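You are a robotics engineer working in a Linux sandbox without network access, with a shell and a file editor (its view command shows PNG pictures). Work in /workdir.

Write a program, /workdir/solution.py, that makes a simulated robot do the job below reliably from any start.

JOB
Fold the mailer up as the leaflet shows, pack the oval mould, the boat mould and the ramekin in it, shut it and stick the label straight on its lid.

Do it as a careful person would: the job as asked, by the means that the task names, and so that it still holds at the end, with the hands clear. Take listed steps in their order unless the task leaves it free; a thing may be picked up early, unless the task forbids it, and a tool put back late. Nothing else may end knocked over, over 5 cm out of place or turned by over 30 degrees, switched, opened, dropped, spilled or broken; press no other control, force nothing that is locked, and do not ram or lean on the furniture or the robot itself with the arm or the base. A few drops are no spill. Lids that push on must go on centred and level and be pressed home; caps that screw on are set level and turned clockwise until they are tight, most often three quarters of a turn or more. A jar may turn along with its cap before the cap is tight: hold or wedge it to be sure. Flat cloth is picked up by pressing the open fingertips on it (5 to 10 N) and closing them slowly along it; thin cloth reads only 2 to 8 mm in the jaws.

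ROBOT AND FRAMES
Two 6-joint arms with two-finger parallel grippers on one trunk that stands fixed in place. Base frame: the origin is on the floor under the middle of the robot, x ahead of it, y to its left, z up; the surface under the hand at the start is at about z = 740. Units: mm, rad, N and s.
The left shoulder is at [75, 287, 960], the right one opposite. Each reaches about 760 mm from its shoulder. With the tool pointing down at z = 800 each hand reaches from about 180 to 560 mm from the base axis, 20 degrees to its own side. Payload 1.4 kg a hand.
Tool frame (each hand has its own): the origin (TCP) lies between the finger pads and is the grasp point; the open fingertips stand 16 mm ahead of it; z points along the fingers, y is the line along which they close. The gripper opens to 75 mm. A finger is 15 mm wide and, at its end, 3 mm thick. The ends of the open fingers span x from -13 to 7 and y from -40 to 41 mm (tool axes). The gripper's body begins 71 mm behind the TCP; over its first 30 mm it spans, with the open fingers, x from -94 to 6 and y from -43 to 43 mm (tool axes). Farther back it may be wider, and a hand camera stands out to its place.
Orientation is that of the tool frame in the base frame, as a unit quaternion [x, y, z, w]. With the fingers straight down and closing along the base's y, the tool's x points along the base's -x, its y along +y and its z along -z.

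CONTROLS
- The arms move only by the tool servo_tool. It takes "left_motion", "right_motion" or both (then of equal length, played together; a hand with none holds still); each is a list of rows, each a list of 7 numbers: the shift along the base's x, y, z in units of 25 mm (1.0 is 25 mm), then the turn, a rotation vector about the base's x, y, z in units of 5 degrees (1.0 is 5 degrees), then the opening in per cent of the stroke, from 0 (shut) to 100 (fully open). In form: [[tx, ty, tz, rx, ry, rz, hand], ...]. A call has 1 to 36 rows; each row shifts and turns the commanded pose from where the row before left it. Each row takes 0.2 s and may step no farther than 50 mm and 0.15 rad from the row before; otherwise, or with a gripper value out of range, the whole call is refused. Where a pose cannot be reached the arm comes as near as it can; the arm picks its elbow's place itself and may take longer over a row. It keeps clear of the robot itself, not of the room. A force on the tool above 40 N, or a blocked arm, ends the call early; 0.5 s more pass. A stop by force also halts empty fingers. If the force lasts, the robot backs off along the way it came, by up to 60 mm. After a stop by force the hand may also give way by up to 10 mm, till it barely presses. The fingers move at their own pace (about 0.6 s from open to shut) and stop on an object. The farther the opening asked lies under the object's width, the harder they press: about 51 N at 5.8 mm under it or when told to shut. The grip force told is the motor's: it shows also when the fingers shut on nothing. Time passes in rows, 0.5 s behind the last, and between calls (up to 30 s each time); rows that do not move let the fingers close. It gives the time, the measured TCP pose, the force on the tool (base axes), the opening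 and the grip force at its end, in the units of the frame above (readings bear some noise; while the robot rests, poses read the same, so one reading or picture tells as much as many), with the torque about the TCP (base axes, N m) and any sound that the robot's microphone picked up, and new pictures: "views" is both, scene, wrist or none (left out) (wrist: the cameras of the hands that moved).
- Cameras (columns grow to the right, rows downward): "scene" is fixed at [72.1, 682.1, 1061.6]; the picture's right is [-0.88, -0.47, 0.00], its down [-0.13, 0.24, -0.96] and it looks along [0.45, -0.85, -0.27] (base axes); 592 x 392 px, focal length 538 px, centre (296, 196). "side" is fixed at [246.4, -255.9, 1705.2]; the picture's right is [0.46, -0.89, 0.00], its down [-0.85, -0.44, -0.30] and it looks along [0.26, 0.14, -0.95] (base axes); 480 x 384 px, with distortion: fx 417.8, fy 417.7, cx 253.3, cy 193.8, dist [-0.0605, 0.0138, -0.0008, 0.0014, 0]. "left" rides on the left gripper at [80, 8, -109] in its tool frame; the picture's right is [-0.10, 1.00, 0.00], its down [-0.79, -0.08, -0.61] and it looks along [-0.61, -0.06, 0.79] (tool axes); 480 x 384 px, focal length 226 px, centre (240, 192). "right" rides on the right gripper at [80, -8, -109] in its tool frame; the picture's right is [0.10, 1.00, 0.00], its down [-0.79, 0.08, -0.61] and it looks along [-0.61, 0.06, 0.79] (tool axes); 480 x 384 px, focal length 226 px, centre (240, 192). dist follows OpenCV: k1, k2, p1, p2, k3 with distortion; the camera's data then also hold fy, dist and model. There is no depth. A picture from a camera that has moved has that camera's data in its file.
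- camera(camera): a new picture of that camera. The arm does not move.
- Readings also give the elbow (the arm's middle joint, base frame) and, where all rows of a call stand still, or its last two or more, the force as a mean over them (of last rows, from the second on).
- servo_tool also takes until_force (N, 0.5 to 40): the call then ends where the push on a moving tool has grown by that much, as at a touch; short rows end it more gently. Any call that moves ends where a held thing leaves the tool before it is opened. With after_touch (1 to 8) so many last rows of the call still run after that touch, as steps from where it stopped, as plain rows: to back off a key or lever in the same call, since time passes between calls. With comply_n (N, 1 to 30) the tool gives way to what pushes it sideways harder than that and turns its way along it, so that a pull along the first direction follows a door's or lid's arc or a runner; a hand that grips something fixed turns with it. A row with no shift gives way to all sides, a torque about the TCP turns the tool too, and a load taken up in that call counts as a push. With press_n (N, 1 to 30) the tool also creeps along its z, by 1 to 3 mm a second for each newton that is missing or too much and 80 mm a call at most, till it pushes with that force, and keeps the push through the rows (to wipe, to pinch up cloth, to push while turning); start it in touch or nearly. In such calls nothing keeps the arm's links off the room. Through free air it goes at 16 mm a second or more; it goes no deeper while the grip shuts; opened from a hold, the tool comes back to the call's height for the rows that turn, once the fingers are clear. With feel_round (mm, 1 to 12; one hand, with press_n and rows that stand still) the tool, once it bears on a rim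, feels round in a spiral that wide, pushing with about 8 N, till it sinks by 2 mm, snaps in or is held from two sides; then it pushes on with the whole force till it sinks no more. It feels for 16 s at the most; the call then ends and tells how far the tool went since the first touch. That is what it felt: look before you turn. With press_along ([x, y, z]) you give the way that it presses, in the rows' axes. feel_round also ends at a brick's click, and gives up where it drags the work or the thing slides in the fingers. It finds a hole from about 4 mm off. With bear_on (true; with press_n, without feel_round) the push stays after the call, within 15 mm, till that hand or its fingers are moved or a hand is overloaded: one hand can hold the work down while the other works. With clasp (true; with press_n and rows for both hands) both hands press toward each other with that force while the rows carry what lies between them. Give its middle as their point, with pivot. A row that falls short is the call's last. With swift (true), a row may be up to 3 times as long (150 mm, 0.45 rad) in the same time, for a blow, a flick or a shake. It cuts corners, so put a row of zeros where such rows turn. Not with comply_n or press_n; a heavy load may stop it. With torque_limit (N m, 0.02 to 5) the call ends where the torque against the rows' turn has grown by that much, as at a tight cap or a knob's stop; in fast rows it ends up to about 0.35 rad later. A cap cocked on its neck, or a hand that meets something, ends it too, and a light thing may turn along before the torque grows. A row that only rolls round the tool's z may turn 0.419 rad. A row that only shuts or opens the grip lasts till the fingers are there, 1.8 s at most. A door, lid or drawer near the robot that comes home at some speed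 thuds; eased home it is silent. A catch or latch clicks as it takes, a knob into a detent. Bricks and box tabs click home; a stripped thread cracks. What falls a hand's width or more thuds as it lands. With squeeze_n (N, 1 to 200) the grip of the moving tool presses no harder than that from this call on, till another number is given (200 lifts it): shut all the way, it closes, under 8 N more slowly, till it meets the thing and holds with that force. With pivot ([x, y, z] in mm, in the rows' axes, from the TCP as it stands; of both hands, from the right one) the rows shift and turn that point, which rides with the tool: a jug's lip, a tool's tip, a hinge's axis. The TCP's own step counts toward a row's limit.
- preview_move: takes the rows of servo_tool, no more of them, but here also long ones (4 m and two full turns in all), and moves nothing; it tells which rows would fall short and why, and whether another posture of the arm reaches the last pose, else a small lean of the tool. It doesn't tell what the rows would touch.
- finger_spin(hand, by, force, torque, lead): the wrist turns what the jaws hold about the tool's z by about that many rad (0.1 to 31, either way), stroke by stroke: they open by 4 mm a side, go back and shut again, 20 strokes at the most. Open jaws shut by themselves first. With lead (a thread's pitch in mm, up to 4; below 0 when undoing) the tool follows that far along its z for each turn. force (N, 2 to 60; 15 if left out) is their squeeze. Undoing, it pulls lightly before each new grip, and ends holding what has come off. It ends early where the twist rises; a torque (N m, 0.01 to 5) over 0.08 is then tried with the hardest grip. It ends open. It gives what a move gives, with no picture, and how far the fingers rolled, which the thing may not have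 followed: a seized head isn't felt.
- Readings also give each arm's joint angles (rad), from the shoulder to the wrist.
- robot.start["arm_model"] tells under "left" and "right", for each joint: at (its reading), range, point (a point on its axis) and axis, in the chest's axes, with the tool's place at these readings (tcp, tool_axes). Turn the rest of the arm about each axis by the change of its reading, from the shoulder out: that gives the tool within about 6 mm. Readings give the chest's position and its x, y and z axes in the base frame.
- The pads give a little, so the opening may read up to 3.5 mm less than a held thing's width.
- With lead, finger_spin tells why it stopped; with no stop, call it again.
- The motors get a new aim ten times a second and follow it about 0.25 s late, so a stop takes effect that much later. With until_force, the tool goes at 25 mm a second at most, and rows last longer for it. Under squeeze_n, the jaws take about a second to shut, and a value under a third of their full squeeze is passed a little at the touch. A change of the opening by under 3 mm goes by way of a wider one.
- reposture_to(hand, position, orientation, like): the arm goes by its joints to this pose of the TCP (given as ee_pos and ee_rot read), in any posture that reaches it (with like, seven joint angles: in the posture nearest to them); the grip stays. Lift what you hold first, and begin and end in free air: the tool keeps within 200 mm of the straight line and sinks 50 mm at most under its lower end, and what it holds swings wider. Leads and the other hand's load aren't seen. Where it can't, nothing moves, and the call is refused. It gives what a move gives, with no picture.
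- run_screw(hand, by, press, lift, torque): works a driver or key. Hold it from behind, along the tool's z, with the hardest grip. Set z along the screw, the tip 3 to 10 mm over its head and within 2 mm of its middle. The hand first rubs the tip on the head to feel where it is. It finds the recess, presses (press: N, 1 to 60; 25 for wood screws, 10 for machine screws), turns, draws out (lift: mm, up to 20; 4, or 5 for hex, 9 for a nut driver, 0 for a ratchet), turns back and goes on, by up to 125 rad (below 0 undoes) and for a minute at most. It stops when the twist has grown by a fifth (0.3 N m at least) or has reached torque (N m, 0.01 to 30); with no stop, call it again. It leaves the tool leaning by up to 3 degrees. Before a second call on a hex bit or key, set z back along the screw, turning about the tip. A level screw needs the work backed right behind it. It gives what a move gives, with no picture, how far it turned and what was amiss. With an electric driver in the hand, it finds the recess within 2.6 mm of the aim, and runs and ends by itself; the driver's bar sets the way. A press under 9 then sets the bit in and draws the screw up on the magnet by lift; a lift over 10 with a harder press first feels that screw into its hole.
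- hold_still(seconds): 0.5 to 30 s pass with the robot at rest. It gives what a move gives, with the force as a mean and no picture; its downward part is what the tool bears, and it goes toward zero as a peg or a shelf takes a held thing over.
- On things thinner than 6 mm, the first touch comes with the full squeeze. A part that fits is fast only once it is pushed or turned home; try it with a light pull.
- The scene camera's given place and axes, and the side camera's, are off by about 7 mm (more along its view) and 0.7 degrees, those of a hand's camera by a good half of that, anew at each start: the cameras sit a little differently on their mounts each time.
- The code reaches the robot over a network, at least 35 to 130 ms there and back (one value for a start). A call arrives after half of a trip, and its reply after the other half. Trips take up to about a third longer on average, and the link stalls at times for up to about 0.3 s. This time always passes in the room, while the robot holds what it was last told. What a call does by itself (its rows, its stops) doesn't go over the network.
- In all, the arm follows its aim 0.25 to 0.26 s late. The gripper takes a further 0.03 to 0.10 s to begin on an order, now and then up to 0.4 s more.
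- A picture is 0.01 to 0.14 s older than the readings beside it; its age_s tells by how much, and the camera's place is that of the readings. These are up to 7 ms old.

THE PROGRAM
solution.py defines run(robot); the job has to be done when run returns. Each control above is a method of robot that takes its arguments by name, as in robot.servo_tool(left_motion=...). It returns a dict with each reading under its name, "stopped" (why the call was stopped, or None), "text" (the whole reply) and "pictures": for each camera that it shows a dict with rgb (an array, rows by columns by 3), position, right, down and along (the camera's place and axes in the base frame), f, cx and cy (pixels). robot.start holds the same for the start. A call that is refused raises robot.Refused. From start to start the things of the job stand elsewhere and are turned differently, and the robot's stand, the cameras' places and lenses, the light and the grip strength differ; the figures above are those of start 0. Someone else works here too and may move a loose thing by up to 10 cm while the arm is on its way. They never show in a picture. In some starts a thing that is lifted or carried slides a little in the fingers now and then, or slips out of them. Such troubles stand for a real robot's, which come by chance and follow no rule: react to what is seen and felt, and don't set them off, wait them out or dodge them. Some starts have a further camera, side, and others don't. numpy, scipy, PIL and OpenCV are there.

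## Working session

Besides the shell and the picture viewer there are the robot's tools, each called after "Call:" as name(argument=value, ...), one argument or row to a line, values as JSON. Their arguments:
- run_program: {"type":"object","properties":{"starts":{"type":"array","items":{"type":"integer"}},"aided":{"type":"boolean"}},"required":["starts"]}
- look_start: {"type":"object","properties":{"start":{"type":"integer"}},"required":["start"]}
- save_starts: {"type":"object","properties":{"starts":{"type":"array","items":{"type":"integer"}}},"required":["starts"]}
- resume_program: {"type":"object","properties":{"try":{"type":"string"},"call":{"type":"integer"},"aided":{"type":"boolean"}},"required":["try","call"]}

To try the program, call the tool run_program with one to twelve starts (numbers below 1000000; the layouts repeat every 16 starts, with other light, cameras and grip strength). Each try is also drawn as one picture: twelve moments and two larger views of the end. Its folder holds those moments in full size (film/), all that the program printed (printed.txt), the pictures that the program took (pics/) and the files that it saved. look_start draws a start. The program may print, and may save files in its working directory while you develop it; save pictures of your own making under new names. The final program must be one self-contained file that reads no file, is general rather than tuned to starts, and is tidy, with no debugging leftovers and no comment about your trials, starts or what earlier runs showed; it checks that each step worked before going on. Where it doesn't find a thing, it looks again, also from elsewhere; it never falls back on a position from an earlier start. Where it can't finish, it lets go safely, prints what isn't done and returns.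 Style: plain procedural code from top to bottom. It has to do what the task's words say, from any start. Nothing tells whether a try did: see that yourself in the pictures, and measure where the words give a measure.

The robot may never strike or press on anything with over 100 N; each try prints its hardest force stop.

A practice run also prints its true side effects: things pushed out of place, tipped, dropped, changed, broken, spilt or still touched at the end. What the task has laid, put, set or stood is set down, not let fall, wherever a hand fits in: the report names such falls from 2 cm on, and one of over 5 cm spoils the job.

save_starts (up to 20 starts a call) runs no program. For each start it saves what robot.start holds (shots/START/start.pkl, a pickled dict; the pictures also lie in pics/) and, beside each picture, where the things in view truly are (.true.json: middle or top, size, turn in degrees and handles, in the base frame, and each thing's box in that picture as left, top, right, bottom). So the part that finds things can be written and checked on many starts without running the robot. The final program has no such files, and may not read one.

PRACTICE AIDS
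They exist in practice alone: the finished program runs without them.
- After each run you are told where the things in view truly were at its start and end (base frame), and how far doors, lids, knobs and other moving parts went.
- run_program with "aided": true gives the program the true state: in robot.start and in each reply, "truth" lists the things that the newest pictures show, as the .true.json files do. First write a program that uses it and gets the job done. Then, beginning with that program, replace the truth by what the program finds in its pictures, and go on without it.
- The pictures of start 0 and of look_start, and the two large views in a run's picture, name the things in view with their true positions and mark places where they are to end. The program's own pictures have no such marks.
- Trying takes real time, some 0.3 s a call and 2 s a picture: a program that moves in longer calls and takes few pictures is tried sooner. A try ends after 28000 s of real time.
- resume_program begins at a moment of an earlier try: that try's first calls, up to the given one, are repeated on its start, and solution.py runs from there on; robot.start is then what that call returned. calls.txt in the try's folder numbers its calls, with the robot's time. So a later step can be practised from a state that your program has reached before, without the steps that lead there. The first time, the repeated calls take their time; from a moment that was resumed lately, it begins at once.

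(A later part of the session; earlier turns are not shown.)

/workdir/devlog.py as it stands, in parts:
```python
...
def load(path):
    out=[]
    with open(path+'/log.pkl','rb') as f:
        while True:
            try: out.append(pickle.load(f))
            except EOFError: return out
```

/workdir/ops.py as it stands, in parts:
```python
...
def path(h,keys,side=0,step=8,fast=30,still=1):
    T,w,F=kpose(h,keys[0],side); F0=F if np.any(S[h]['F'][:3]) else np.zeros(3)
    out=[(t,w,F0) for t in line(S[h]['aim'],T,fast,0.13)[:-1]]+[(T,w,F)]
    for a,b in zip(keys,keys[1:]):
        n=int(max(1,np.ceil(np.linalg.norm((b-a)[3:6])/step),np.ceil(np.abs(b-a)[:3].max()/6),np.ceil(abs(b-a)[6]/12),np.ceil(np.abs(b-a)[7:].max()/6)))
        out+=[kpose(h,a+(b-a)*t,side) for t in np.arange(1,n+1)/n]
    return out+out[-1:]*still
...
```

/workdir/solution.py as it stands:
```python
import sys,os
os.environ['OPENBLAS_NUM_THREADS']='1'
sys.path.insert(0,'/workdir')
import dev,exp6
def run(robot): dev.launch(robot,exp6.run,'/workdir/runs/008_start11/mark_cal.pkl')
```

```bash
cd /workdir && cat ops.py dev.py mk.sh exp6.py
```

```text
from cal import *
from dev import P,mark
import dev
def bt(az,tilt,roll,p,pt=TIP): return S['box']@tool(az,tilt,roll,p,pt)
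def bv(F): return S['box'][:3,:3]@np.array(F,float)
def where(h,pt=TIP): return at(inv(S['box']),tip(h,pt)).round(1)
def finger(side,w=75): return np.array([1,side*w/2,16.])
def hold(robot,h,az,tilt,roll,p,F=12,grip=0):
    go(robot,h,bt(az,tilt,roll,[p[0],p[1],90]),bt(az,tilt,roll,[p[0],p[1],15]),grip=grip,step=35,tol=2)
    go(robot,h,bt(az,tilt,roll,[p[0],p[1],4]),step=5,learn=False)
    go(robot,h,F=(0,0,-F),still=3)
def seq(h,items,g=None,step=8,pt=TIP):
    out=[];T0=S[h]['aim']; g=S[h]['grip'] if g is None else g
    for T,F in items:
        out+=[(t,g,np.r_[bv(F),pt]) for t in line(T0,T,step,0.1,pt)]; T0=T
    return out+[out[-1]]
def A(*names):
    t={dev.short(a['name']):a['now'] for a in dev.R[0].last.get('truth',[]) if 'now' in a}
    return ' '.join(f"{n}={t.get(n,'?')}" for n in names)
def bl(h,att,p,pt=TIP): return S['box']@lean(h,*att,[p[0],p[1]*SIDE[h],p[2]],pt)
def press(robot,h,att,p,F=18,grip=0,z=3):
    go(robot,h,bl(h,att,[*p,z+40]),bl(h,att,[*p,z+10]),grip=grip,step=35,tol=2.5)
    play(robot,{h:track(h,[bl(h,att,[*p,z])],step=5,still=0)+track(h,[],F=(0,0,-F),still=3,start=bl(h,att,[*p,z]))})
def polar(c,r,a): return c[0]+r*np.cos(np.radians(a)),c[1]+r*np.sin(np.radians(a))
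def key(att,p,w=0,F=(0,0,0)): return np.r_[att,p,w,F].astype(float)
def kpose(h,k,side=0):
    s=SIDE[h]; pt=np.array([1,side*s*k[6]/2,16.])
    return S['box']@lean(h,*k[:3],k[3:6]*[1,s,1],pt),k[6],np.r_[bv(k[7:]*[1,s,1]),pt]
def path(h,keys,side=0,step=8,fast=30,still=1):
    T,w,F=kpose(h,keys[0],side); F0=F if np.any(S[h]['F'][:3]) else np.zeros(3)
    out=[(t,w,F0) for t in line(S[h]['aim'],T,fast,0.13)[:-1]]+[(T,w,F)]
    for a,b in zip(keys,keys[1:]):
        n=int(max(1,np.ceil(np.linalg.norm((b-a)[3:6])/step),np.ceil(np.abs(b-a)[:3].max()/6),np.ceil(abs(b-a)[6]/12),np.ceil(np.abs(b-a)[7:].max()/6)))
        out+=[kpose(h,a+(b-a)*t,side) for t in np.arange(1,n+1)/n]
    return out+out[-1:]*still
def run_keys(robot,h,*keys,views='none',tol=None,**kw):
    play(robot,{h:path(h,keys,**kw)},views)
    if tol: settle(robot,[h],tol)
def cs(a): return np.cos(np.radians(a)),np.sin(np.radians(a))
def press(robot,h,att,p,F=18,w=0,z=3):
    run_keys(robot,h,key(att,[*p,z+45],w),key(att,[*p,z+10],w),step=20,tol=2.5)
    run_keys(robot,h,key(att,[*p,z+10],w),key(att,[*p,z],w),key(att,[*p,z],w,(0,0,-F)),step=5,still=2)
def at_box(h,side=0): return where(h,np.array([1,side*SIDE[h]*S['r'][h+'_width']/2,16.]))*[1,SIDE[h],1]
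import sys,pickle,os,builtins,time,traceback
import numpy as np, devlog, core
np.set_printoptions(precision=1,suppress=True,linewidth=200)
R=[None]
def short(n): return n[7:].replace('left ','L').replace('right ','R').replace('front ear','fear').replace('back ear','bear').replace(' wall','').replace('wall ','').replace('lid wing','wing').replace('tuck ','')
def truth():
    t=R[0].last.get('truth') or []
    return ' '.join(f"{short(a['name'])}={a['now']:.0f}" for a in t if 'now' in a and abs(a['now'])>1.5)+' '+' '.join(f"@{a['centre']} {a['yaw']+90:.0f} t{a['tilt']}" for a in t if a['name']=='mailer')
def P(*a): print(*a,truth())
def mark(name):
    pickle.dump((R[0].n,core.S),open(f'mark_{name}.pkl','wb')); print('MARK',name)
def launch(robot,fn,resume=None):
    robot=devlog.Proxy(robot); R[0]=robot; f=open('out.txt','w'); t0=time.time()
    builtins.print=lambda *a,**k:(f.write(' '.join(map(str,(robot.n,)+a))+'\n'),f.flush())
    for m in list(sys.modules.values()):
        if getattr(m,'__file__','') and str(m.__file__).startswith('/workdir/') and hasattr(m,'mark'): m.mark=mark; m.note=P
    if resume:
        robot.n,s=pickle.load(open(resume,'rb')); core.S.update(s)
    else: core.begin(robot.start)
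    try: fn(robot)
    except Exception: print(traceback.format_exc())
    print('END real',round(time.time()-t0),'cpu',round(time.process_time()),'sim',robot.last.get('time_s'))
#!/bin/bash
# usage: mk.sh module func [run mark]   -> writes stub; prints call number for resume
RES=None
if [ -n "$3" ]; then RES="'/workdir/runs/$3/mark_$4.pkl'"; python3 -c "import pickle;print('resume call',pickle.load(open($RES,'rb'))[0])"; fi
cat > /workdir/solution.py <<EE
import sys,os
os.environ['OPENBLAS_NUM_THREADS']='1'
sys.path.insert(0,'/workdir')
import dev,$1
def run(robot): dev.launch(robot,$1.$2,$RES)
EE
from ops import *
L,R='left','right'
def run(robot):
    play(robot,{L:path(L,[key((10,20,90),[-125,25,90],75)],-1),R:path(R,[key((5,35,90),[85,40,90])])})
    press(robot,R,(5,35,90),[85,40],15); P('hold',at_box(R))
    a=(10,20,90)
    run_keys(robot,L,key(a,[-122,25,40],75),key(a,[-122,25,-14],75),side=-1,step=15,tol=2); P('low',at_box(L,-1))
    def arc(t,N=3):
        c,s=cs(t); return key((10+min(t,20)*0.5,20,90),[51.5-159*c+2,25,1.5+159*s-14],max(35,75-t),(N*c,0,-N*s*0.5))
    run_keys(robot,L,key(a,[-122,25,-14],75),key(a,[-108,25,-14],75),arc(0),side=-1,step=5); P('in',at_box(L,-1))
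    ts=(0,4,8,15,25,35,45,55,65,72)
    for t0,t1 in zip(ts,ts[1:]):
        run_keys(robot,L,*[arc(t) for t in np.linspace(t0,t1,3)],side=-1); P('arc',t1,at_box(L,-1))
    mark('high')
    run_keys(robot,L,*[arc(t,0) for t in np.linspace(72,15,6)],side=-1,step=15,views='scene'); P('down',at_box(L,-1))
    go(robot,R,shifted(S[R]['aim'],[0,-20,40]),views='scene'); P('off')
    mark('set')
```

```bash
cd /workdir && cat vis.py cal.py
```

```text
import numpy as np, cv2
from kin import *
from scipy.ndimage import map_coordinates
THICK=3.0
def _half():
    wing=[(111+44*t-21.8*t*(1-t),77+48*t+21.8*t*(1-t)) for t in np.linspace(0,1,6)]
    return dict(
     outer=('base',88.2,[(-53,88.2),(-53,146.3),(-48.9,146.3),(48.9,146.3),(53,146.3),(53,88.2)],(2,5)),
     top=('outer',146.3,[(-48.9,146.3),(-48.9,153.1),(48.9,153.1),(48.9,146.3)],(1,3)),
     inner=('top',153.1,[(-48.7,153.1),(-45.8,209),(45.8,209),(48.7,153.1)],(3,)),
     fear=('front',84.8,[(-106.7,84.8),(-105.4,106.5),(-91.2,131.4),(-58,131.4),(-54.5,127),(-54,84.8)],(5,)),
     bear=('back',84.8,[(54,84.8),(54.5,127),(58,131.4),(91.2,131.4),(105.4,106.5),(106.7,84.8)],(5,)),
     wing=('lid',77,wing+[(184.8,125),(201.3,77)],(7,)))
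def build():
    corner=[(237.2+22.8*np.sin(t),49.3+22.8*np.cos(t)) for t in np.linspace(0,np.pi/2,5)]
    notch=[(-108.5+12*np.cos(t),12*np.sin(t)) for t in np.linspace(-np.pi/2,np.pi/2,7)]
    P={'base':(None,None,None,[(-51.5,-88.2),(-51.5,88.2),(51.5,88.2),(51.5,-88.2)],(0,1,2,3)),
       'front':('base',(-51.5,0),(0,1,0),[(-51.5,84.8),(-51.5,-84.8),(-108.5,-84.8),*notch,(-108.5,84.8)],(0,1,10)),
       'back':('base',(51.5,0),(0,-1,0),[(51.5,-84.8),(51.5,84.8),(109.1,84.8),(109.1,-84.8)],(0,1,2,3)),
       'lid':('back',(109.1,0),(0,-1,0),[(109.1,-77),(109.1,77),(210,77),(210,-77)],(0,1,2,3)),
       'flap':('lid',(210,0),(0,-1,0),[(210,-72.1),(210,72.1),*corner,*[(x,-y) for x,y in corner[::-1]]],(0,))}
    for tag,s in (('L',1),('R',-1)):
        for n,(par,y,poly,creases) in _half().items():
            P[n+tag]=(par+tag if par in('outer','top') else par,(0,s*y),(s,0,0),[(a,s*b) for a,b in poly],creases)
    return P
PANELS=build(); NAMES=list(PANELS); IDX={n:i for i,n in enumerate(NAMES)}
POLY=[np.array(PANELS[n][3],float) for n in NAMES]
def frames(ang):
    F=[]
    for n,(par,pt,ax,_,_) in PANELS.items():
        if par is None: F.append(np.eye(4)); continue
        R=rotv(np.array(ax)*np.radians(ang.get(n,0.))); c=np.array([*pt,THICK/2])
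        F.append(F[IDX[par]]@pose(R,c-R@c))
    return np.array(F)
def samples(gap=5.0):
    out=[]
    def add(i,poly,creases,sign):
        poly=np.array(poly,float); nxt=np.roll(poly,-1,0); area=np.sum(poly[:,0]*nxt[:,1]-poly[:,1]*nxt[:,0])
        for k,(a,b) in enumerate(zip(poly,nxt)):
            L=np.linalg.norm(b-a); n=max(1,int(L/gap)); d=(b-a)/L; nrm=np.array([d[1],-d[0]])*np.sign(area)*sign
            for t in (np.arange(n)+1)/(n+1): out.append([i,*(a+(b-a)*t),*nrm,k in creases])
    for i,n in enumerate(NAMES): add(i,POLY[i],PANELS[n][4],1)
    for s in (1,-1): add(0,[(-10.6,78.8*s),(10.6,78.8*s),(10.6,83.3*s),(-10.6,83.3*s)],(),-1)
    return np.array(out)
SAMP=samples()
MASKS=[]
for poly in POLY:
    m=np.zeros((800,800),np.uint8); cv2.fillPoly(m,[np.int32(np.round((poly+400)*16))],1,shift=4); MASKS.append(m)
MASKS=np.array(MASKS)
FOC,CEN=225.7,np.array([239.5,191.5])
def proj(C,P):
    Q=(P-C[:3,3])@C[:3,:3]; return Q[...,:2]/np.maximum(Q[...,2:],1)*FOC+CEN
def rays(C,u): return np.c_[(u-CEN)/FOC,np.ones(len(u))]@C[:3,:3].T
def cast(F,o,d):
    """distance along rays d from o to each panel's mid-plane (inf where it misses)"""
    out=np.full((len(F),len(d)),np.inf)
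    for i,T in enumerate(F):
        oo=(o-T[:3,3])@T[:3,:3]; dd=d@T[:3,:3]; t=(THICK/2-oo[2])/np.where(np.abs(dd[:,2])<1e-9,1e-9,dd[:,2])
        p=np.clip(np.round(oo[:2]+dd[:,:2]*t[:,None])+400,0,799).astype(int)
        out[i]=np.where((t>0)&(MASKS[i,p[:,1],p[:,0]]>0),t,np.inf)
    return out
def hand_hulls(w):
    f=np.array([[6,0,17],[6,3,17],[-6,0,17],[-6,3,17],[6,26,-62],[6,0,-62],[-70,0,-62],[-70,22,-62],[-50,12,-33]],float)+[0,w/2,0]
    box=lambda x0,x1,y,z0,z1: np.array([[x,b,z] for x in (x0,x1) for b in(-y,y) for z in (z0,z1)],float)
    return [f,f*[1,-1,1],box(-94,6,max(46,w/2+26),-68,-56),box(-94,6,48,-100,-62),box(-76,-12,32,-230,-100)]
def draw_hulls(mask,C,hulls,val=1):
    for H in hulls:
        Q=(H-C[:3,3])@C[:3,:3]
        near=Q[:,2]<8
        if near.all(): continue
        if near.any():
            a=Q[~near][:,None];b=Q[near][None]; t=(a[...,2]-8)/(a[...,2]-b[...,2]); Q=np.r_[Q[~near],(a+(b-a)*t[...,None]).reshape(-1,3)]
        u=np.clip(Q[:,:2]/Q[:,2:]*FOC+CEN,-3e4,3e4)
        cv2.fillConvexPoly(mask,cv2.convexHull(np.int32(u)),val)
def edge_points(F,C):
    """model edge samples that show against something that is not card"""
    i=SAMP[:,0].astype(int); T=F[i]; o=C[:3,3]
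    up=np.einsum('ij,ij->i',o-T[:,:3,3],T[:,:3,2])>THICK/2
    loc=np.c_[SAMP[:,1:3],up*THICK]; P=np.einsum('ijk,ik->ij',T[:,:3,:3],loc)+T[:,:3,3]
    N=np.einsum('ijk,ik->ij',T[:,:3,:2],SAMP[:,3:5]); u=proj(C,P); t=proj(C,P+np.cross(T[:,:3,2],N))-u
    t/=np.linalg.norm(t,axis=1)[:,None]+1e-9; n=np.c_[-t[:,1],t[:,0]]; across=((proj(C,P+N)-u)*n).sum(1); n*=np.sign(across)[:,None]
    depth=(P-o)@C[:3,2]
    hit=cast(F,o,rays(C,u)); hit[i,np.arange(len(i))]=np.inf
    seen=(hit.min(0)>depth-8)&(depth>15)&(np.abs(across)*depth/FOC>0.12)
    behind=cast(F,o,rays(C,u+n*(1.5+2.5*FOC/np.maximum(depth,15))[:,None])).min(0)
    slot=np.arange(len(i))>=len(i)-10
    return i,loc,u,n,seen,np.isfinite(behind)&~slot,depth
def find_edges(f,u,n,reach):
    s=np.arange(-reach-1.5,reach+1.51,0.5); Q=u[:,None]+n[:,None]*s[None,:,None]
    V=map_coordinates(f,[Q[...,1],Q[...,0]],order=1,mode='nearest'); G=V[:,:-4]-V[:,4:]; k=G.argmax(1); g=G.max(1)
    w=np.maximum(G-0.6*g[:,None],0)*(np.abs(np.arange(G.shape[1])-k[:,None])<4)
    return (w*s[2:-2]).sum(1)/(w.sum(1)+1e-9),g
def cardness(rgb):
    a=cv2.GaussianBlur(rgb.astype(np.float32),(0,0),0.7); return a[...,0]-0.7*a[...,1]
def rob(r,c): return np.sign(r)*c*np.sqrt(np.log1p((r/c)**2))
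def solve(f,x,n=3,eps=1e-3):
    for _ in range(n):
        r=f(x); J=np.array([(f(x+eps*e)-r)/eps for e in np.eye(len(x))]).T
        x=x-np.linalg.solve(J.T@J+1e-9*np.eye(len(x)),J.T@r)
    return x
from core import *
from vis import *
MOUNT={'left':pose(rotv([-0.496,-0.5479,1.6017]),[80.12,7.89,-108.47]),'right':pose(rotv([-0.5337,-0.4839,1.4153]),[79.84,-7.92,-109.5])}
FINGER=np.array([[5,26.6,-61],[5,21.3,-42],[5,12.2,-22],[5,6,-3],[5.5,2.9,16],[5.5,0.1,16],[-3.5,-0.2,16],[-10.7,-1.1,5],[-45.8,1.2,-33]])
FLAT=frames({})
def nudge(T,x): return T@pose(rotv(np.radians(x[:3])),x[3:6])
def planar(x,y,a): return pose(rotv([0,0,np.radians(a)]),[x,y,TABLE])
def heading(B): return np.degrees(np.arctan2(B[1,0],B[0,0]))
def arm_hulls(h):
    T,P,A=fk(h,joints(h)); cube=np.array([[a,b,c] for a in(-1,1) for b in(-1,1) for c in(-1,1)],float)
    out=[at(T,H) for H in hand_hulls(S['r'][h+'_width'])]+[at(T,np.r_[cube*16+[88,0,-118],cube*6+[-20,0,-118]])]
    return out+[np.r_[P[2]+cube*38,P[3]+cube*38],np.r_[P[3]+cube*35,P[4]+cube*35,P[4]*1.9-P[5]*0.9+cube*30]]
def view_of(h,pic):
    M=S[h].get('mount',MOUNT[h]); C=true_pose(h)@M
    own=np.zeros((384,480),np.uint8); draw_hulls(own,M,hand_hulls(S['r'][h+'_width']))
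    mask=cv2.dilate(own,np.ones((9,9) if 'mount' in S[h] else (25,25))); mask[:4]=mask[-4:]=1; mask[:,:4]=mask[:,-4:]=1
    other=np.zeros_like(own); draw_hulls(other,C,arm_hulls(OTHER[h])); mask|=cv2.dilate(other,np.ones((9,9)))
    return dict(h=h,rgb=pic['rgb'],f=cardness(pic['rgb']),mask=mask,q=S[h]['q']+sag(h,S[h]['q']),C=C,width=S['r'][h+'_width'])
def look(robot,h):
    r=robot.camera(camera=h); return view_of(h,r['pictures'][h])
def colours(rgb):
    a=cv2.GaussianBlur(rgb.astype(np.float32),(0,0),0.8)+3
    grey=np.median(a[345:380,170:310].reshape(-1,3),0); a=a*(grey.mean()/grey*[0.98,0.98,1.04])**0.7
    total=a.sum(2); rg=(a[...,0]-a[...,1])/total; gb=(a[...,1]-a[...,2])/total
    return (rg>0.04)&(gb>0.035)&(gb<rg*2.2)&(total>70),(rg<-0.04)&(gb>0)
def fit_mount(h,views):
    t=np.concatenate([k+(np.arange(n)+1)/(n+1) for k,n in enumerate([4,4,4,5,3,3,3,5])]); k=t.astype(int)
    D=FINGER[k+1]-FINGER[k]; P=FINGER[k]+D*(t-k)[:,None]+[0,37.45,0]
    P=np.r_[P,P*[1,-1,1]]; D=np.r_[D,-D*[1,-1,1]]; M=MOUNT[h]
    d=proj(M,P+D*0.01)-proj(M,P); n=np.c_[-d[:,1],d[:,0]]/np.linalg.norm(d,axis=1)[:,None]
    fs=[cv2.GaussianBlur(v['rgb'].astype(np.float32),(0,0),0.6)@np.float32([0.7,1,-0.7]) for v in views if v['width']>73]
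    g=np.arange(-11,11.1,1.); ts=np.stack(np.meshgrid(g,g,g[::2]),-1).reshape(-1,3)
    Q=((P-M[:3,3])@M[:3,:3])[None]-ts[:,None]; U=Q[...,:2]/Q[...,2:]*FOC+CEN; score=0
    for f in fs:
        f=np.log(np.maximum(cv2.GaussianBlur(f,(0,0),0.8),0)+10); s=lambda U:map_coordinates(f,[U[...,1],U[...,0]],order=1)
        score=score+np.clip(s(U+2*n)-s(U-2*n),0,0.5).sum(1)
    x=np.r_[0,0,0,ts[score.argmax()]]
    for reach in (4,3,2,2,2):
        u=proj(nudge(M,x),P); found=[find_edges(-f,u,n,reach) for f in fs]
        off=np.array([o for o,_ in found]); w=np.array([g>12 for _,g in found])/np.sqrt(1+(off/(reach/4))**2)/np.sqrt(len(fs))
        x=solve(lambda x:np.r_[((((proj(nudge(M,x),P)-u)*n).sum(1)-off)*w).ravel(),x*[2,2,2,.2,.2,.2]],x,1)
    return nudge(M,x)
def blank_distance():
    m=MASKS.max(0); m=cv2.morphologyEx(m,cv2.MORPH_CLOSE,np.ones((5,5)))
    return cv2.distanceTransform(1-m,cv2.DIST_L2,5)-cv2.distanceTransform(m,cv2.DIST_L2,5)
BLANK=blank_distance()
def blank_gap(p): return map_coordinates(BLANK,[p[...,1]+400,p[...,0]+400],order=1,mode='nearest')
def on_plane(C,u,z):
    d=rays(C,u); return C[:3,3]+d*((z-C[2,3])/np.minimum(d[:,2],-0.05))[:,None]
def card_contour(v):
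    """pixels where the largest patch of card borders on the green table, and pixels within that patch"""
    card,green=colours(v['rgb']); card=cv2.morphologyEx(np.uint8(card&(v['mask']==0)),cv2.MORPH_OPEN,np.ones((5,5)))
    n,lab,stats,_=cv2.connectedComponentsWithStats(card)
    if n<2 or stats[1:,4].max()<1500: return None
    card=np.uint8(np.isin(lab,1+np.flatnonzero(stats[1:,4]>0.15*stats[1:,4].max())))
    edge=(card>cv2.erode(card,np.ones((3,3))))&(cv2.dilate(np.uint8(green),np.ones((7,7)))>0)&(cv2.dilate(v['mask'],np.ones((5,5)))==0)
    pick=lambda m,n:np.argwhere(m)[:,::-1][::max(1,int(m.sum())//n)].astype(float)
    return pick(edge,150),pick(card>0,60)
def find_blank(v):
    """the flat blank's pose, searched for over the whole table"""
    found=card_contour(v)
    if found is None or len(found[0])<40: return None
    edge,inside=found; E=on_plane(v['C'],edge,TABLE+THICK)[:,:2]; I=on_plane(v['C'],inside,TABLE+THICK)[:,:2]
    g=np.stack(np.meshgrid(np.arange(200,600,12.),np.arange(-300,230,12.)),-1).reshape(-1,1,2); best=[]
    for a in np.arange(-60,61,6.):
        R=planar(0,0,a)[:2,:2]; cost=np.minimum(np.abs(blank_gap((E[::2]-g)@R)),25).mean(1)+np.clip(blank_gap((I-g)@R),0,25).mean(1)
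        best.append((cost.min(),*g[cost.argmin(),0],a))
    fits=[rough_fit(v,planar(*b[1:]),edge) for b in sorted(best)[:4]]
    cost,C=min(fits,key=lambda f:f[0])
    return C if cost<1.5 else None
def rough_fit(v,B,edge,scales=(12,8,6,4,3,2,2)):
    C=inv(B)@v['C']; x=np.zeros(6)
    def gaps(x):
        Cx=nudge(C,x); P=on_plane(Cx,edge,THICK); return blank_gap(P)*FOC/np.linalg.norm(P-Cx[:3,3],axis=1)
    for c in scales:
        for _ in range(2):
            w=1/np.sqrt(1+(gaps(x)/c)**2); x=solve(lambda x:np.r_[gaps(x)*w,x*np.repeat([0.5,0.06],3)*c],x,1,0.05)
    return np.median(np.abs(gaps(x))),nudge(C,x)
def match_edges(v,F,C,reach):
    i,loc,u,n,seen,oncard,_=edge_points(F,C); k=np.clip(np.int32(u),0,[479,383])
    ok=np.flatnonzero(seen&~oncard&(v['mask'][k[:,1],k[:,0]]==0))
    off,g=find_edges(v['f'],u[ok],n[ok],reach); good=g>6; k=ok[good]
    return i[k],loc[k],u[k]+n[k]*off[good,None],n[k],len(ok)
def edge_gaps(F,C,m):
    T=F[m[0]]; return ((proj(C,np.einsum('ijk,ik->ij',T[:,:3,:3],m[1])+T[:,:3,3])-m[2])*m[3]).sum(1)
def fine_fit(v,C):
    for reach in (5,4,3,2,2):
        m=match_edges(v,FLAT,C,reach); w=1/np.sqrt(1+(edge_gaps(FLAT,C,m)/(reach/4))**2)
        C=nudge(C,solve(lambda x:np.r_[edge_gaps(FLAT,nudge(C,x),m)*w,x*0.1],np.zeros(6),1))
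    good=np.abs(edge_gaps(FLAT,C,m))<0.8
    return C,tuple(a[good] for a in m[:4]),good.sum()/max(m[4],1)
def fit_arms(views,B):
    """joint offsets, camera leans and the blank's pose that explain all views together"""
    def unpack(x): return {h:(np.radians(x[3+12*k:9+12*k]),nudge(S[h]['mount'],x[9+12*k:15+12*k])) for k,h in enumerate(HANDS)},planar(*x[:3])
    def cost(x,pixels):
        arms,B=unpack(x); out=[]
        for v in views:
            off,M=arms[v['h']]; T=fk(v['h'],v['q']+off)[0]; C=inv(B)@T@M
            if pixels: out.append(edge_gaps(FLAT,C,v['match'])*3/np.sqrt(len(v['match'][0])))
            out.append(np.r_[at(inv(C),[0,0,0])-at(inv(v['seen']),[0,0,0]),logr(C[:3,:3].T@v['seen'][:3,:3])*150]*(0.15 if pixels else 0.5))
            out.append((T[:3,3]-fk(v['h'],v['q'])[0][:3,3])/25)
        return np.concatenate(out+[x[3:]/np.tile([2,4,4,5,3,4,.3,.3,.3,.6,.6,.6],2)])
    x=np.r_[B[0,3],B[1,3],heading(B),np.zeros(24)]
    x=solve(lambda x:cost(x,True),solve(lambda x:cost(x,False),x,3),2)
    arms,B=unpack(x)
    for v in views: v['rms']=np.sqrt(np.mean(edge_gaps(FLAT,inv(B)@fk(v['h'],v['q']+arms[v['h']][0])[0]@arms[v['h']][1],v['match'])**2))
    return arms,B
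def gaze(h,az,tilt,roll,target,dist):
    """tool pose whose camera has the target in the free part of its picture"""
    T=tool(az,tilt,roll,[0,0,0]); C=T@MOUNT[h]; d=C[:3,:3]@[0,-0.36,0.93]
    return shifted(T,np.array(target)-d*dist-C[:3,3])
def rest(h): return tool(-20*SIDE[h],15,0,[330,230*SIDE[h],930])
def measure_blank(v,B=None):
    C=None
    if B is not None:
        found=card_contour(v)
        if found is not None and len(found[0])>30:
            cost,C=rough_fit(v,B,found[0]); C=C if cost<1.5 else None
    C=find_blank(v) if C is None else C
    if C is None: return False
    v['seen'],v['match'],share=fine_fit(v,C); v['share']=share
    return share>0.45 and len(v['match'][0])>50
def flatten(B): return planar(B[0,3],B[1,3],heading(B))
def calibrate(robot):
    views=[]; every=[]; B=None
    for y in (150,60,240):
        play(robot,{h:track(h,[tool(-15*SIDE[h],12,0,[350,SIDE[h]*max(y,120)+(y<100)*-70,960])],grip=75,step=40,still=2) for h in HANDS})
        for h in HANDS:
            v=look(robot,h); every.append(v)
            if measure_blank(v): views.append(v)
        if views: break
    if not views: return False
    for h in HANDS: S[h]['mount']=fit_mount(h,[v for v in every if v['h']==h])
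    arms,B=fit_arms(views,flatten(views[0]['C']@inv(views[0]['seen'])))
    for h in HANDS: S[h]['off']=arms[h][0]; S[h]['aim']=true_pose(h)
    for h in HANDS:
        s=SIDE[h]; az=np.degrees(np.arctan2(B[1,3]-300*s,B[0,3]-60)); o=OTHER[h]
        for k,(da,tilt,roll,y,dist) in enumerate([(0,30,0,30,260),(-25,40,-65,60,230),(-20,20,20,70,240),(25,25,50,0,250)]):
            T=gaze(h,az+da*s,tilt,roll*s,at(B,[20,y*s,0]),dist)
            T=shifted(T,[0,0,max(0,TABLE+75-at(T,TIP)[2])])
            if ik(h,T,joints(h))[1]>3: print('skip',h,k); continue
            tracks={h:track(h,[T],step=40,rstep=0.13,still=2)}
            if k==0: tracks[o]=track(o,[shifted(rest(o),[0,-60*s+B[1,3]/2,0])],step=40,rstep=0.13)
            play(robot,tracks); v=look(robot,h); every.append(v)
            if measure_blank(v,B): views.append(v)
    for h in HANDS: S[h]['mount']=fit_mount(h,[v for v in every if v['h']==h])
    arms,B=fit_arms(views,B)
    for h in HANDS: S[h]['off'],S[h]['mount']=arms[h]; S[h]['aim']=true_pose(h)
    S['box']=B
    print('cal',len(every),[(v['h'][0],len(v['match'][0]),round(float(v['share']),2),round(float(v['rms']),1)) for v in views],B[:2,3].round(1),round(heading(B),1),*[np.degrees(S[h]['off']).round(1) for h in HANDS])
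    return True
```

```bash
cd /workdir && cat viz.py devlog.py exp5.py exp4.py; ls runs; ls runs/016_start11 runs/004_start8/pics; cat runs/016_start11/out.txt
```

```text
"""dev only: renderer and clearance checks"""
from cal import *
from scipy.spatial import ConvexHull,cKDTree
CUBE=np.array([[a,b,c] for a in(-1,1) for b in(-1,1) for c in(-1,1)],float)
def cyl(a,b,r):
    a=np.array(a,float);b=np.array(b,float);d=(b-a)/np.linalg.norm(b-a);u=np.cross(d,[0.3,0.5,0.81]);u/=np.linalg.norm(u);v=np.cross(d,u)
    c=np.array([np.cos(t)*u+np.sin(t)*v for t in np.arange(10)*np.pi/5])*r
    return np.r_[a+c,b+c]
def boxp(x0,x1,y0,y1,z0,z1): return np.array([[x,y,z] for x in(x0,x1) for y in(y0,y1) for z in(z0,z1)],float)
SEC=[(16,-3.5,5.5,3),(-3,-18,5,6),(-22,-35.5,5,12.2),(-42,-62,5,21.3),(-52,-94,5,24),(-61,-94,5,26.6)]
def hand_parts(w,s=1):
    out={}
    for sg,n in((1,'f+'),(-1,'f-')):
        for k,(a,b) in enumerate(zip(SEC,SEC[1:])):
            out[n+str(k)]=np.array([[x,sg*(w/2+y),z] for z,x0,x1,t in(a,b) for x,y in((x0,0),(x1,0),(x1,t),(x0,t*0.5))],float)
    out['body']=boxp(-94,6,-46,46,-101,-61); out['wrist']=cyl([-44,0,-101],[-44,0,-195],30)
    out['cam']=CUBE*15+[88,8*s,-118]; out['stalk']=cyl([-20,0,-118],[80,8*s,-118],5)
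    return out
def arm_parts(h,T,w,q=None):
    if q is None: q,e=ik(h,T)
    _,P,A=fk(h,q); out={k:at(T,v) for k,v in hand_parts(w,SIDE[h]).items()}
    out['j5']=cyl(P[4]-A[4]*30,P[4]+A[4]*62,32); out['l4']=cyl(P[3],P[4]+A[4]*45,28); out['j4']=cyl(P[3]-A[3]*38,P[3]+A[3]*38,32)
    out['fore']=cyl(P[2]+(P[3]-P[2])*0.1,P[3],34); out['upper']=cyl(P[1],P[2],38)
    return out
def card_parts(B,ang):
    F=frames(ang); return {n:at(B@F[i],np.r_[np.c_[POLY[i],np.zeros(len(POLY[i]))],np.c_[POLY[i],np.full(len(POLY[i]),3.)]]) for i,n in enumerate(NAMES)}
def cloud(V,gap=3.0):
    H=ConvexHull(V,qhull_options='QJ'); out=[]
    for a,b,c in V[H.simplices]:
        n=int(max(np.linalg.norm(b-a),np.linalg.norm(c-a),np.linalg.norm(c-b))/gap)+1; i,j=np.triu_indices(n+1); u=i/n; v=(j-i)/n
        out.append(a+np.outer(u,b-a)+np.outer(v,c-a))
    return np.concatenate(out)
def gap(U,V):
    """distance between two convex point sets (negative: overlap), by separating directions"""
    v=U.mean(0)-V.mean(0); best=-1e9
    for i in range(60):
        n=np.linalg.norm(v)
        if n<1e-3: break
        w=U[(U@v).argmin()]-V[(V@v).argmax()]; best=max(best,w@v/n)
        if n-best<0.2: return best
        d=w-v; v=v+d*np.clip(-(v@d)/(d@d+1e-12),0,1)
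    if best>0: return best
    E=np.r_[ConvexHull(U,qhull_options='QJ').equations[:,:3],-ConvexHull(V,qhull_options='QJ').equations[:,:3],DIRS]
    return max(best,((V@E.T).min(0)-(U@E.T).max(0)).max())
DIRS=np.random.default_rng(0).normal(size=(400,3)); DIRS/=np.linalg.norm(DIRS,axis=1)[:,None]
def gaps(A_,B_,lim=12):
    out={}
    for a,U in A_.items():
        for b,V in B_.items():
            if np.any(U.min(0)-V.max(0)>lim) or np.any(V.min(0)-U.max(0)>lim): continue
            g=gap(U,V); k=(a[:2] if a[0]=='f' and a[1] in '+-' else a,b[:2] if b[0]=='f' and b[1] in '+-' else b)
            if g<lim: out[k]=min(out.get(k,99),g)
    return ' '.join(f'{a}/{b}={g:.0f}' for (a,b),g in sorted(out.items(),key=lambda x:x[1]))
def render(groups,target,az,el,scale=1.0,size=(400,330)):
    W,H=size; d=-np.array([np.cos(np.radians(el))*np.cos(np.radians(az)),np.cos(np.radians(el))*np.sin(np.radians(az)),np.sin(np.radians(el))])
    r=np.array([-np.sin(np.radians(az)),np.cos(np.radians(az)),0]); R=np.column_stack([r,np.cross(d,r),d])
    img=np.full((H,W,3),235,np.uint8); Z=np.full((H,W),1e9); ID=np.zeros((H,W),int); k=0
    for parts,col in groups:
        for n,V in parts.items():
            k+=n[-1] not in '1234' or n[0]!='f'; Q=(V-target)@R*scale+[W/2,H/2,0]; hull=ConvexHull(Q,qhull_options='QJ')
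            for s,e in zip(hull.simplices,hull.equations):
                if e[2]>-0.02: continue
                m=np.zeros((H,W),np.uint8); cv2.fillConvexPoly(m,np.int32(np.round(Q[s,:2])),1); y,x=np.nonzero(m)
                z=np.clip(-(e[0]*x+e[1]*y+e[3])/e[2],Q[s,2].min(),Q[s,2].max()); ok=z<Z[y,x]; y,x=y[ok],x[ok]; Z[y,x]=z[ok]; ID[y,x]=k
                img[y,x]=np.clip(np.array(col)*(0.65+0.45*(e[:3]@[-0.35,-0.55,-0.75])),0,255)
    img[1:,1:][(ID[1:,1:]!=ID[:-1,1:])|(ID[1:,1:]!=ID[1:,:-1])]//=2
    return img
def scene(B,ang,hands,edge=None,views=((180,20),(-90,10),(180,89)),scale=0.8,label='',only=None,size=(400,330)):
    edge=B[0,3]-90 if edge is None else edge
    g=[({'t':boxp(edge,900,-600,600,715,740)},(110,150,100)),(card_parts(B,ang),(110,170,220))]
    for h,(T,w,*q) in hands.items():
        p=arm_parts(h,T,w,*q); g.append(({k:v for k,v in p.items() if k not in('upper','fore')},(230,170,150) if h=='left' else (150,150,230)))
    im=np.hstack([render(g,B[:3,3]+[10,0,80],a,e,scale,size) for a,e in views]); cv2.putText(im,label,(4,14),0,0.45,(0,0,0),1)
    return im
def check(B,ang,hands,lim=10):
    p={h:arm_parts(h,*v) for h,v in hands.items()}; out=[]
    for h,v in hands.items():
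        q,e=ik(h,v[0]); m=np.degrees(np.minimum(q-LO,HI-q))
        out.append(f"{h[0]}: q={np.degrees(q).round().astype(int)}"+(f' UNREACH {e:.0f}' if e>1 else '')+' '+gaps(p[h],card_parts(B,ang),lim)+' '+gaps({k:v for k,v in p[h].items() if k[0]!='f' or k=='fore'},{'table':boxp(200,900,-600,600,715,740),'stand':boxp(-100,130,-450,450,850,920)},20))
    if len(p)==2: out.append('LR: '+gaps(p['left'],p['right'],30))
    return ' | '.join(out)
def sym(**k):
    out={}
    for n,v in k.items():
        if n in IDX: out[n]=v
        else: out[n+'L']=out[n+'R']=v
    return out
import pickle, copy
class Proxy:
    def __init__(s,robot,state=None):
        s._r=robot; s.start=robot.start; s.Refused=robot.Refused; s._f=open('log.pkl','wb'); s.n=0; s.tag=''; s.last=robot.start
        s._dump('start',{},robot.start)
    def _dump(s,name,kw,r):
        pickle.dump(dict(n=s.n,name=name,kw=kw,r=r,tag=s.tag),s._f); s._f.flush()
    def __getattr__(s,name):
        f=getattr(s._r,name)
        def call(**kw):
            r=f(**kw); s.n+=1; s._dump(name,kw,r); s.last=r; return r
        return call
def load(path):
    out=[]
    with open(path+'/log.pkl','rb') as f:
        while True:
            try: out.append(pickle.load(f))
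            except EOFError: return out
from ops import *
def run(robot):
    h='right'
    for name,az,tilt,roll,g,pt,N,x,y,R in (('flap',12,42,8,75,np.array([5,-37.5,16.]),4,222,-72,('back','lid','flap')),('wing',12,42,8,75,np.array([5,-37.5,16.]),4,170,-125,('back','lid','Rwing')),('ear',90,6,90,75,np.array([1,-37.5,16.]),4,75,-131,('back','Rbear'))):
        T=lambda y,z:bt(az,tilt,roll,[x,y,z],pt)
        go(robot,h,T(y-12,60),T(y-12,10),grip=g,tol=1.5); P(name,where(h,pt),where(h,pt*[1,-1,1]))
        play(robot,{h:seq(h,[(T(y-12,-1),(0,0,-2))],step=4,pt=pt)}); print('down',where(h,pt))
        play(robot,{h:seq(h,[(T(y+2,-1),(0,0,-2)),(T(y+2,-1),(0,N,-2))],step=4,pt=pt)},views='wrist'); print('in',where(h,pt),S['r']['right_ft_force'])
        for z in (2,4,6,8,10,13,16,20,25,30):
            play(robot,{h:seq(h,[(T(y+2,z),(0,N,0))],step=2,pt=pt)}); print('up',z,where(h,pt),A(*R))
        play(robot,{h:seq(h,[(T(y-15,30),(0,0,0)),(T(y-15,60),(0,0,0))],pt=pt)}); print('rel',A(*R))
from cal import *
from dev import P,mark
def run(robot):
    calibrate(robot); P(); mark('cal')
002_start11
003_start8
004_start8
005_start11
006_start11
007_start1
007_start13
007_start7
008_start0
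008_start11
008_start6
009_start11
010_start11
011_start11
012_start11
013_start11
014_start11
015_start11
016_start11
runs/004_start8/pics:
000_left.json
000_left.png
000_right.json
000_right.png
000_scene.json
000_scene.png
000_side.json
000_side.png
001_right.json
001_right.png
002_right.json
002_right.png
003_right.json
003_right.png
005_right.json
005_right.png
006_right.json
006_right.png
007_right.json
007_right.png
008_right.json
008_right.png
009_right.json
009_right.png
011_right.json
011_right.png
012_right.json
012_right.png
013_right.json
013_right.png

runs/016_start11:
calls.txt
film
film.png
log.pkl
mark_high.pkl
mark_set.pkl
out.txt
pics
printed.txt
solution.py
22 hold [81.7 40.6 -0.1]  @[427.0, -25.0, 742.0] 0 t0
27 low [-125.6   27.8   -9.4]  @[427.0, -25.0, 741.0] 0 t0
28 in [-123.5   27.7   -5.8]  @[427.0, -25.0, 741.0] 0 t0
29 arc 4 [-105.4   23.4   -6.5]  @[428.0, -25.0, 742.0] 0 t0
30 arc 8 [-104.2   24.3    3.7] back=3 @[429.0, -24.0, 745.0] 0 t3
31 arc 15 [-98.7  26.3  24. ] front=3 back=9 @[432.0, -22.0, 750.0] -2 t9
32 arc 25 [-91.5  27.6  49.4] front=5 back=18 @[435.0, -21.0, 758.0] -2 t18
33 arc 35 [-80.5  29.5  71.4] front=6 back=26 @[439.0, -20.0, 765.0] -3 t27
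34 arc 45 [-75.2  29.5  79.4] front=6 back=29 @[440.0, -20.0, 767.0] -3 t30
35 arc 55 [-63.5  29.7  95.2] front=6 back=36 @[444.0, -20.0, 773.0] -3 t37
36 arc 65 [-47.1  29.4 111.5] front=6 back=45 Router=2 @[450.0, -20.0, 778.0] -3 t45
37 arc 72 [-21.1  29.6 115.5] front=6 back=55 Router=2 @[457.0, -20.0, 784.0] -3 t56
37 MARK high
38 down [-101.    24.7   16.2] back=15 Router=2 @[436.0, -19.0, 755.0] -3 t15
39 off back=16 @[432.0, -20.0, 756.0] -5 t16
39 MARK set
39 END real 28 cpu 1 sim 63.5
```

View /workdir/runs/016_start11/film.png

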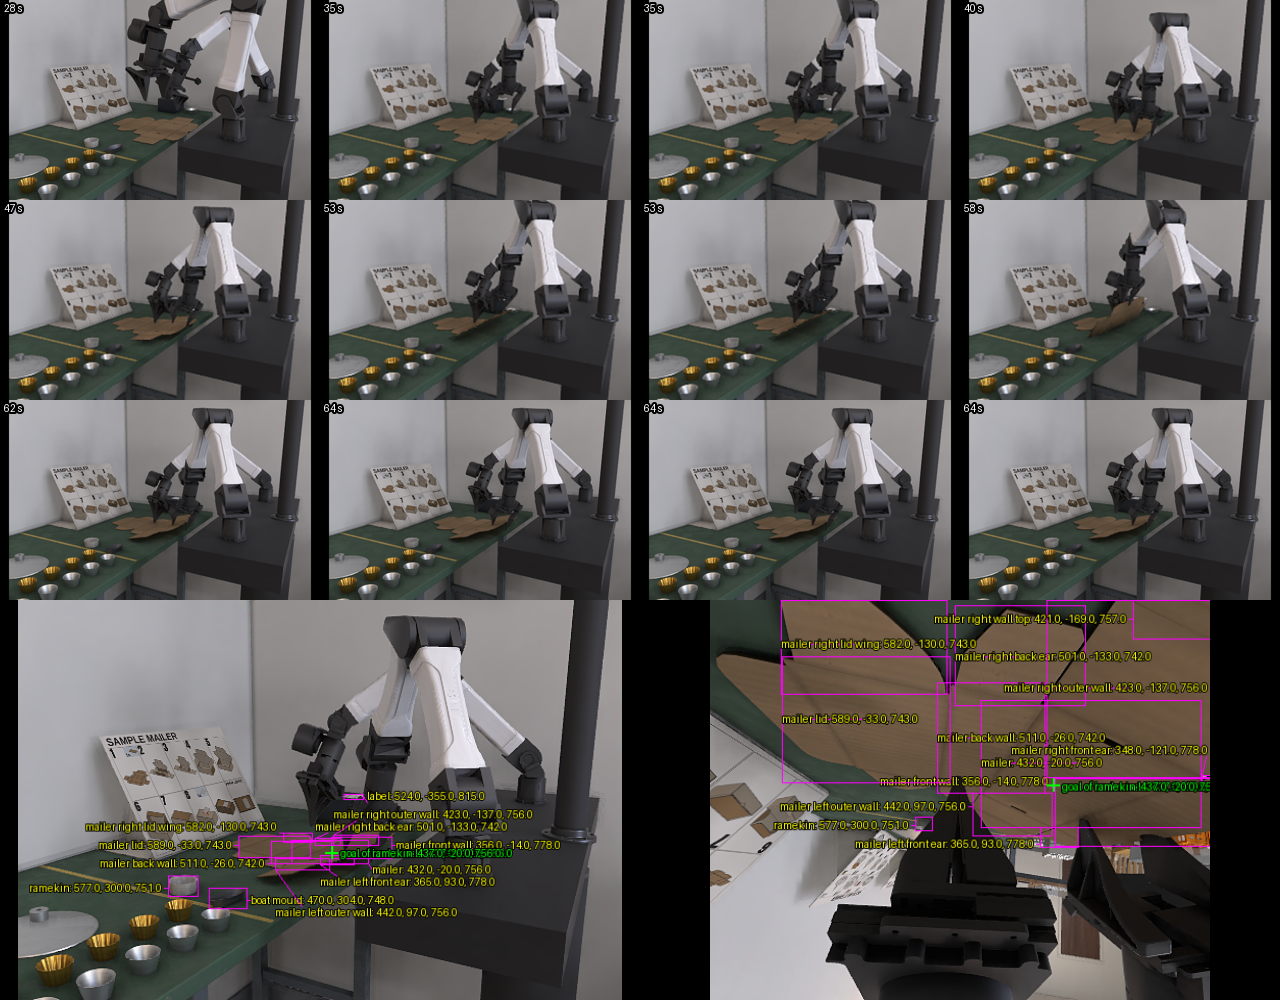

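```bash
cd /workdir && python3 -c "
import json
d=json.load(open('shots/11/pics/000_scene.true.json')) if __import__('os').path.exists('shots/11/pics/000_scene.true.json') else None
print(d)
"; ls shots/11 shots/11/pics; cat runs/016_start11/printed.txt | head -30
```

```text
{'time_s': 0.0, 'things': [{'name': 'mailer', 'centre': [427.0, -25.0, 741.0], 'size': [176.0, 103.0, 3.0], 'yaw': -90.0, 'tilt': 0, 'foot_top_z': [740.0, 743.0], 'box': [271, 240, 347, 267]}, {'name': 'oval mould', 'centre': [450.0, -374.0, 749.0], 'size': [54.0, 81.0, 19.0], 'yaw': -26.0, 'tilt': 0, 'foot_top_z': [740.0, 759.0], 'box': [347, 211, 371, 222]}, {'name': 'mailer inside', 'top': [431.0, -25.0, 743.0], 'size': [132.0, 76.0], 'yaw': -90.0}, {'name': 'boat mould', 'centre': [470.0, 304.0, 748.0], 'size': [34.0, 82.0, 17.0], 'yaw': 167.0, 'tilt': 0, 'foot_top_z': [740.0, 757.0], 'box': [187, 282, 224, 302]}, {'name': 'ramekin', 'centre': [577.0, 300.0, 751.0], 'size': [52.0, 52.0, 22.0], 'yaw': 129.0, 'tilt': 0, 'foot_top_z': [740.0, 762.0], 'box': [147, 270, 176, 290]}, {'name': 'label', 'centre': [524.0, -355.0, 815.0], 'size': [52.0, 76.0, 0.0], 'yaw': -90.0, 'tilt': 0, 'foot_top_z': [815.0, 816.0], 'box': [319, 190, 348, 196]}, {'name': 'mailer right front ear', 'centre': [348.0, -132.0, 741.0], 'handles': [[352.0, -149.0, 741.0]], 'moves': 'turns', 'axis': [-1.0, 0.0, 0.0], 'pivot': [346.0, -109.0, 741.0], 'now': -0.0, 'shut_open': [90.0, 0.0], 'box': [348, 241, 371, 249]}, {'name': 'mailer left front ear', 'centre': [348.0, 83.0, 741.0], 'handles': [[352.0, 100.0, 741.0]], 'moves': 'turns', 'axis': [1.0, 0.0, 0.0], 'pivot': [346.0, 60.0, 741.0], 'now': -0.0, 'shut_open': [90.0, 0.0], 'box': [306, 266, 338, 276]}, {'name': 'mailer right wall top', 'centre': [427.0, -174.0, 741.0], 'moves':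 'turns', 'axis': [-1.0, 0.0, 0.0], 'pivot': [427.0, -171.0, 741.0], 'now': -0.0, 'shut_open': [90.0, 0.0]}, {'name': 'mailer right outer wall', 'centre': [427.0, -142.0, 741.0], 'moves': 'turns', 'axis': [-1.0, 0.0, 0.0], 'pivot': [427.0, -113.0, 741.0], 'now': -0.0, 'shut_open': [90.0, 0.0], 'box': [308, 234, 356, 246]}, {'name': 'mailer right inner wall', 'centre': [427.0, -206.0, 741.0], 'handles': [[427.0, -227.0, 741.0]], 'moves': 'turns', 'axis': [-1.0, 0.0, 0.0], 'pivot': [427.0, -178.0, 741.0], 'now': -0.0, 'shut_open': [90.0, 0.0], 'box': [321, 229, 363, 239]}, {'name': 'mailer left wall top', 'centre': [427.0, 125.0, 741.0], 'moves': 'turns', 'axis': [1.0, 0.0, 0.0], 'pivot': [427.0, 122.0, 741.0], 'now': -0.0, 'shut_open': [90.0, 0.0], 'box': [257, 266, 298, 276]}, {'name': 'mailer left outer wall', 'centre': [427.0, 93.0, 741.0], 'moves': 'turns', 'axis': [1.0, 0.0, 0.0], 'pivot': [427.0, 64.0, 741.0], 'now': -0.0, 'shut_open': [90.0, 0.0], 'box': [256, 259, 313, 275]}, {'name': 'mailer left inner wall', 'centre': [427.0, 157.0, 741.0], 'handles': [[427.0, 178.0, 741.0]], 'moves': 'turns', 'axis': [1.0, 0.0, 0.0], 'pivot': [427.0, 129.0, 741.0], 'now': -0.0, 'shut_open': [90.0, 0.0], 'box': [242, 267, 297, 284]}, {'name': 'mailer front wall', 'centre': [347.0, -24.0, 741.0], 'moves': 'turns', 'axis': [0.0, 1.0, 0.0], 'pivot': [376.0, -24.0, 741.0], 'now': -0.0, 'shut_open': [90.0, 0.0], 'box': [314, 246, 369, 271]}, {'name': 'mailer right back ear', 'centre': [506.0, -132.0, 741.0], 'handles': [[502.0, -149.0, 741.0]], 'moves': 'turns', 'axis': [-1.0, 0.0, 0.0], 'pivot': [508.0, -110.0, 741.0], 'now': 0.0, 'shut_open': [90.0, 0.0], 'box': [288, 233, 314, 240]}]}
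shots/11:
pics
start.pkl

shots/11/pics:
000_left.json
000_left.png
000_left.true.json
000_right.json
000_right.png
000_right.true.json
000_scene.json
000_scene.png
000_scene.true.json
000_side.json
000_side.png
000_side.true.json
```

```bash
cd /workdir && python3 mont.py /tmp/m.png 3 1.0 runs/004_start8/pics/00{5,6,7,8,9}_right.png runs/004_start8/pics/011_right.png && cat mont.py
```

```text
import sys, cv2, numpy as np
def mont(files, out, cols=4, scale=1.0, labels=True):
    ims=[]
    for f in files:
        im=cv2.imread(f)
        if im is None: im=np.zeros((384,480,3),np.uint8)
        im=cv2.resize(im,None,fx=scale,fy=scale,interpolation=cv2.INTER_CUBIC if scale>1 else cv2.INTER_AREA)
        if labels: cv2.putText(im,'/'.join(f.split('/')[-3:]).replace('pics/','').replace('.png',''),(3,14),0,0.45,(0,255,255),1)
        ims.append(im)
    h=max(i.shape[0] for i in ims); w=max(i.shape[1] for i in ims)
    rows=(len(ims)+cols-1)//cols
    M=np.zeros((rows*h,cols*w,3),np.uint8)
    for k,i in enumerate(ims):
        M[k//cols*h:k//cols*h+i.shape[0],k%cols*w:k%cols*w+i.shape[1]]=i
    cv2.imwrite(out,M)
if __name__=='__main__':
    mont(sys.argv[4:],sys.argv[1],int(sys.argv[2]),float(sys.argv[3]))
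```

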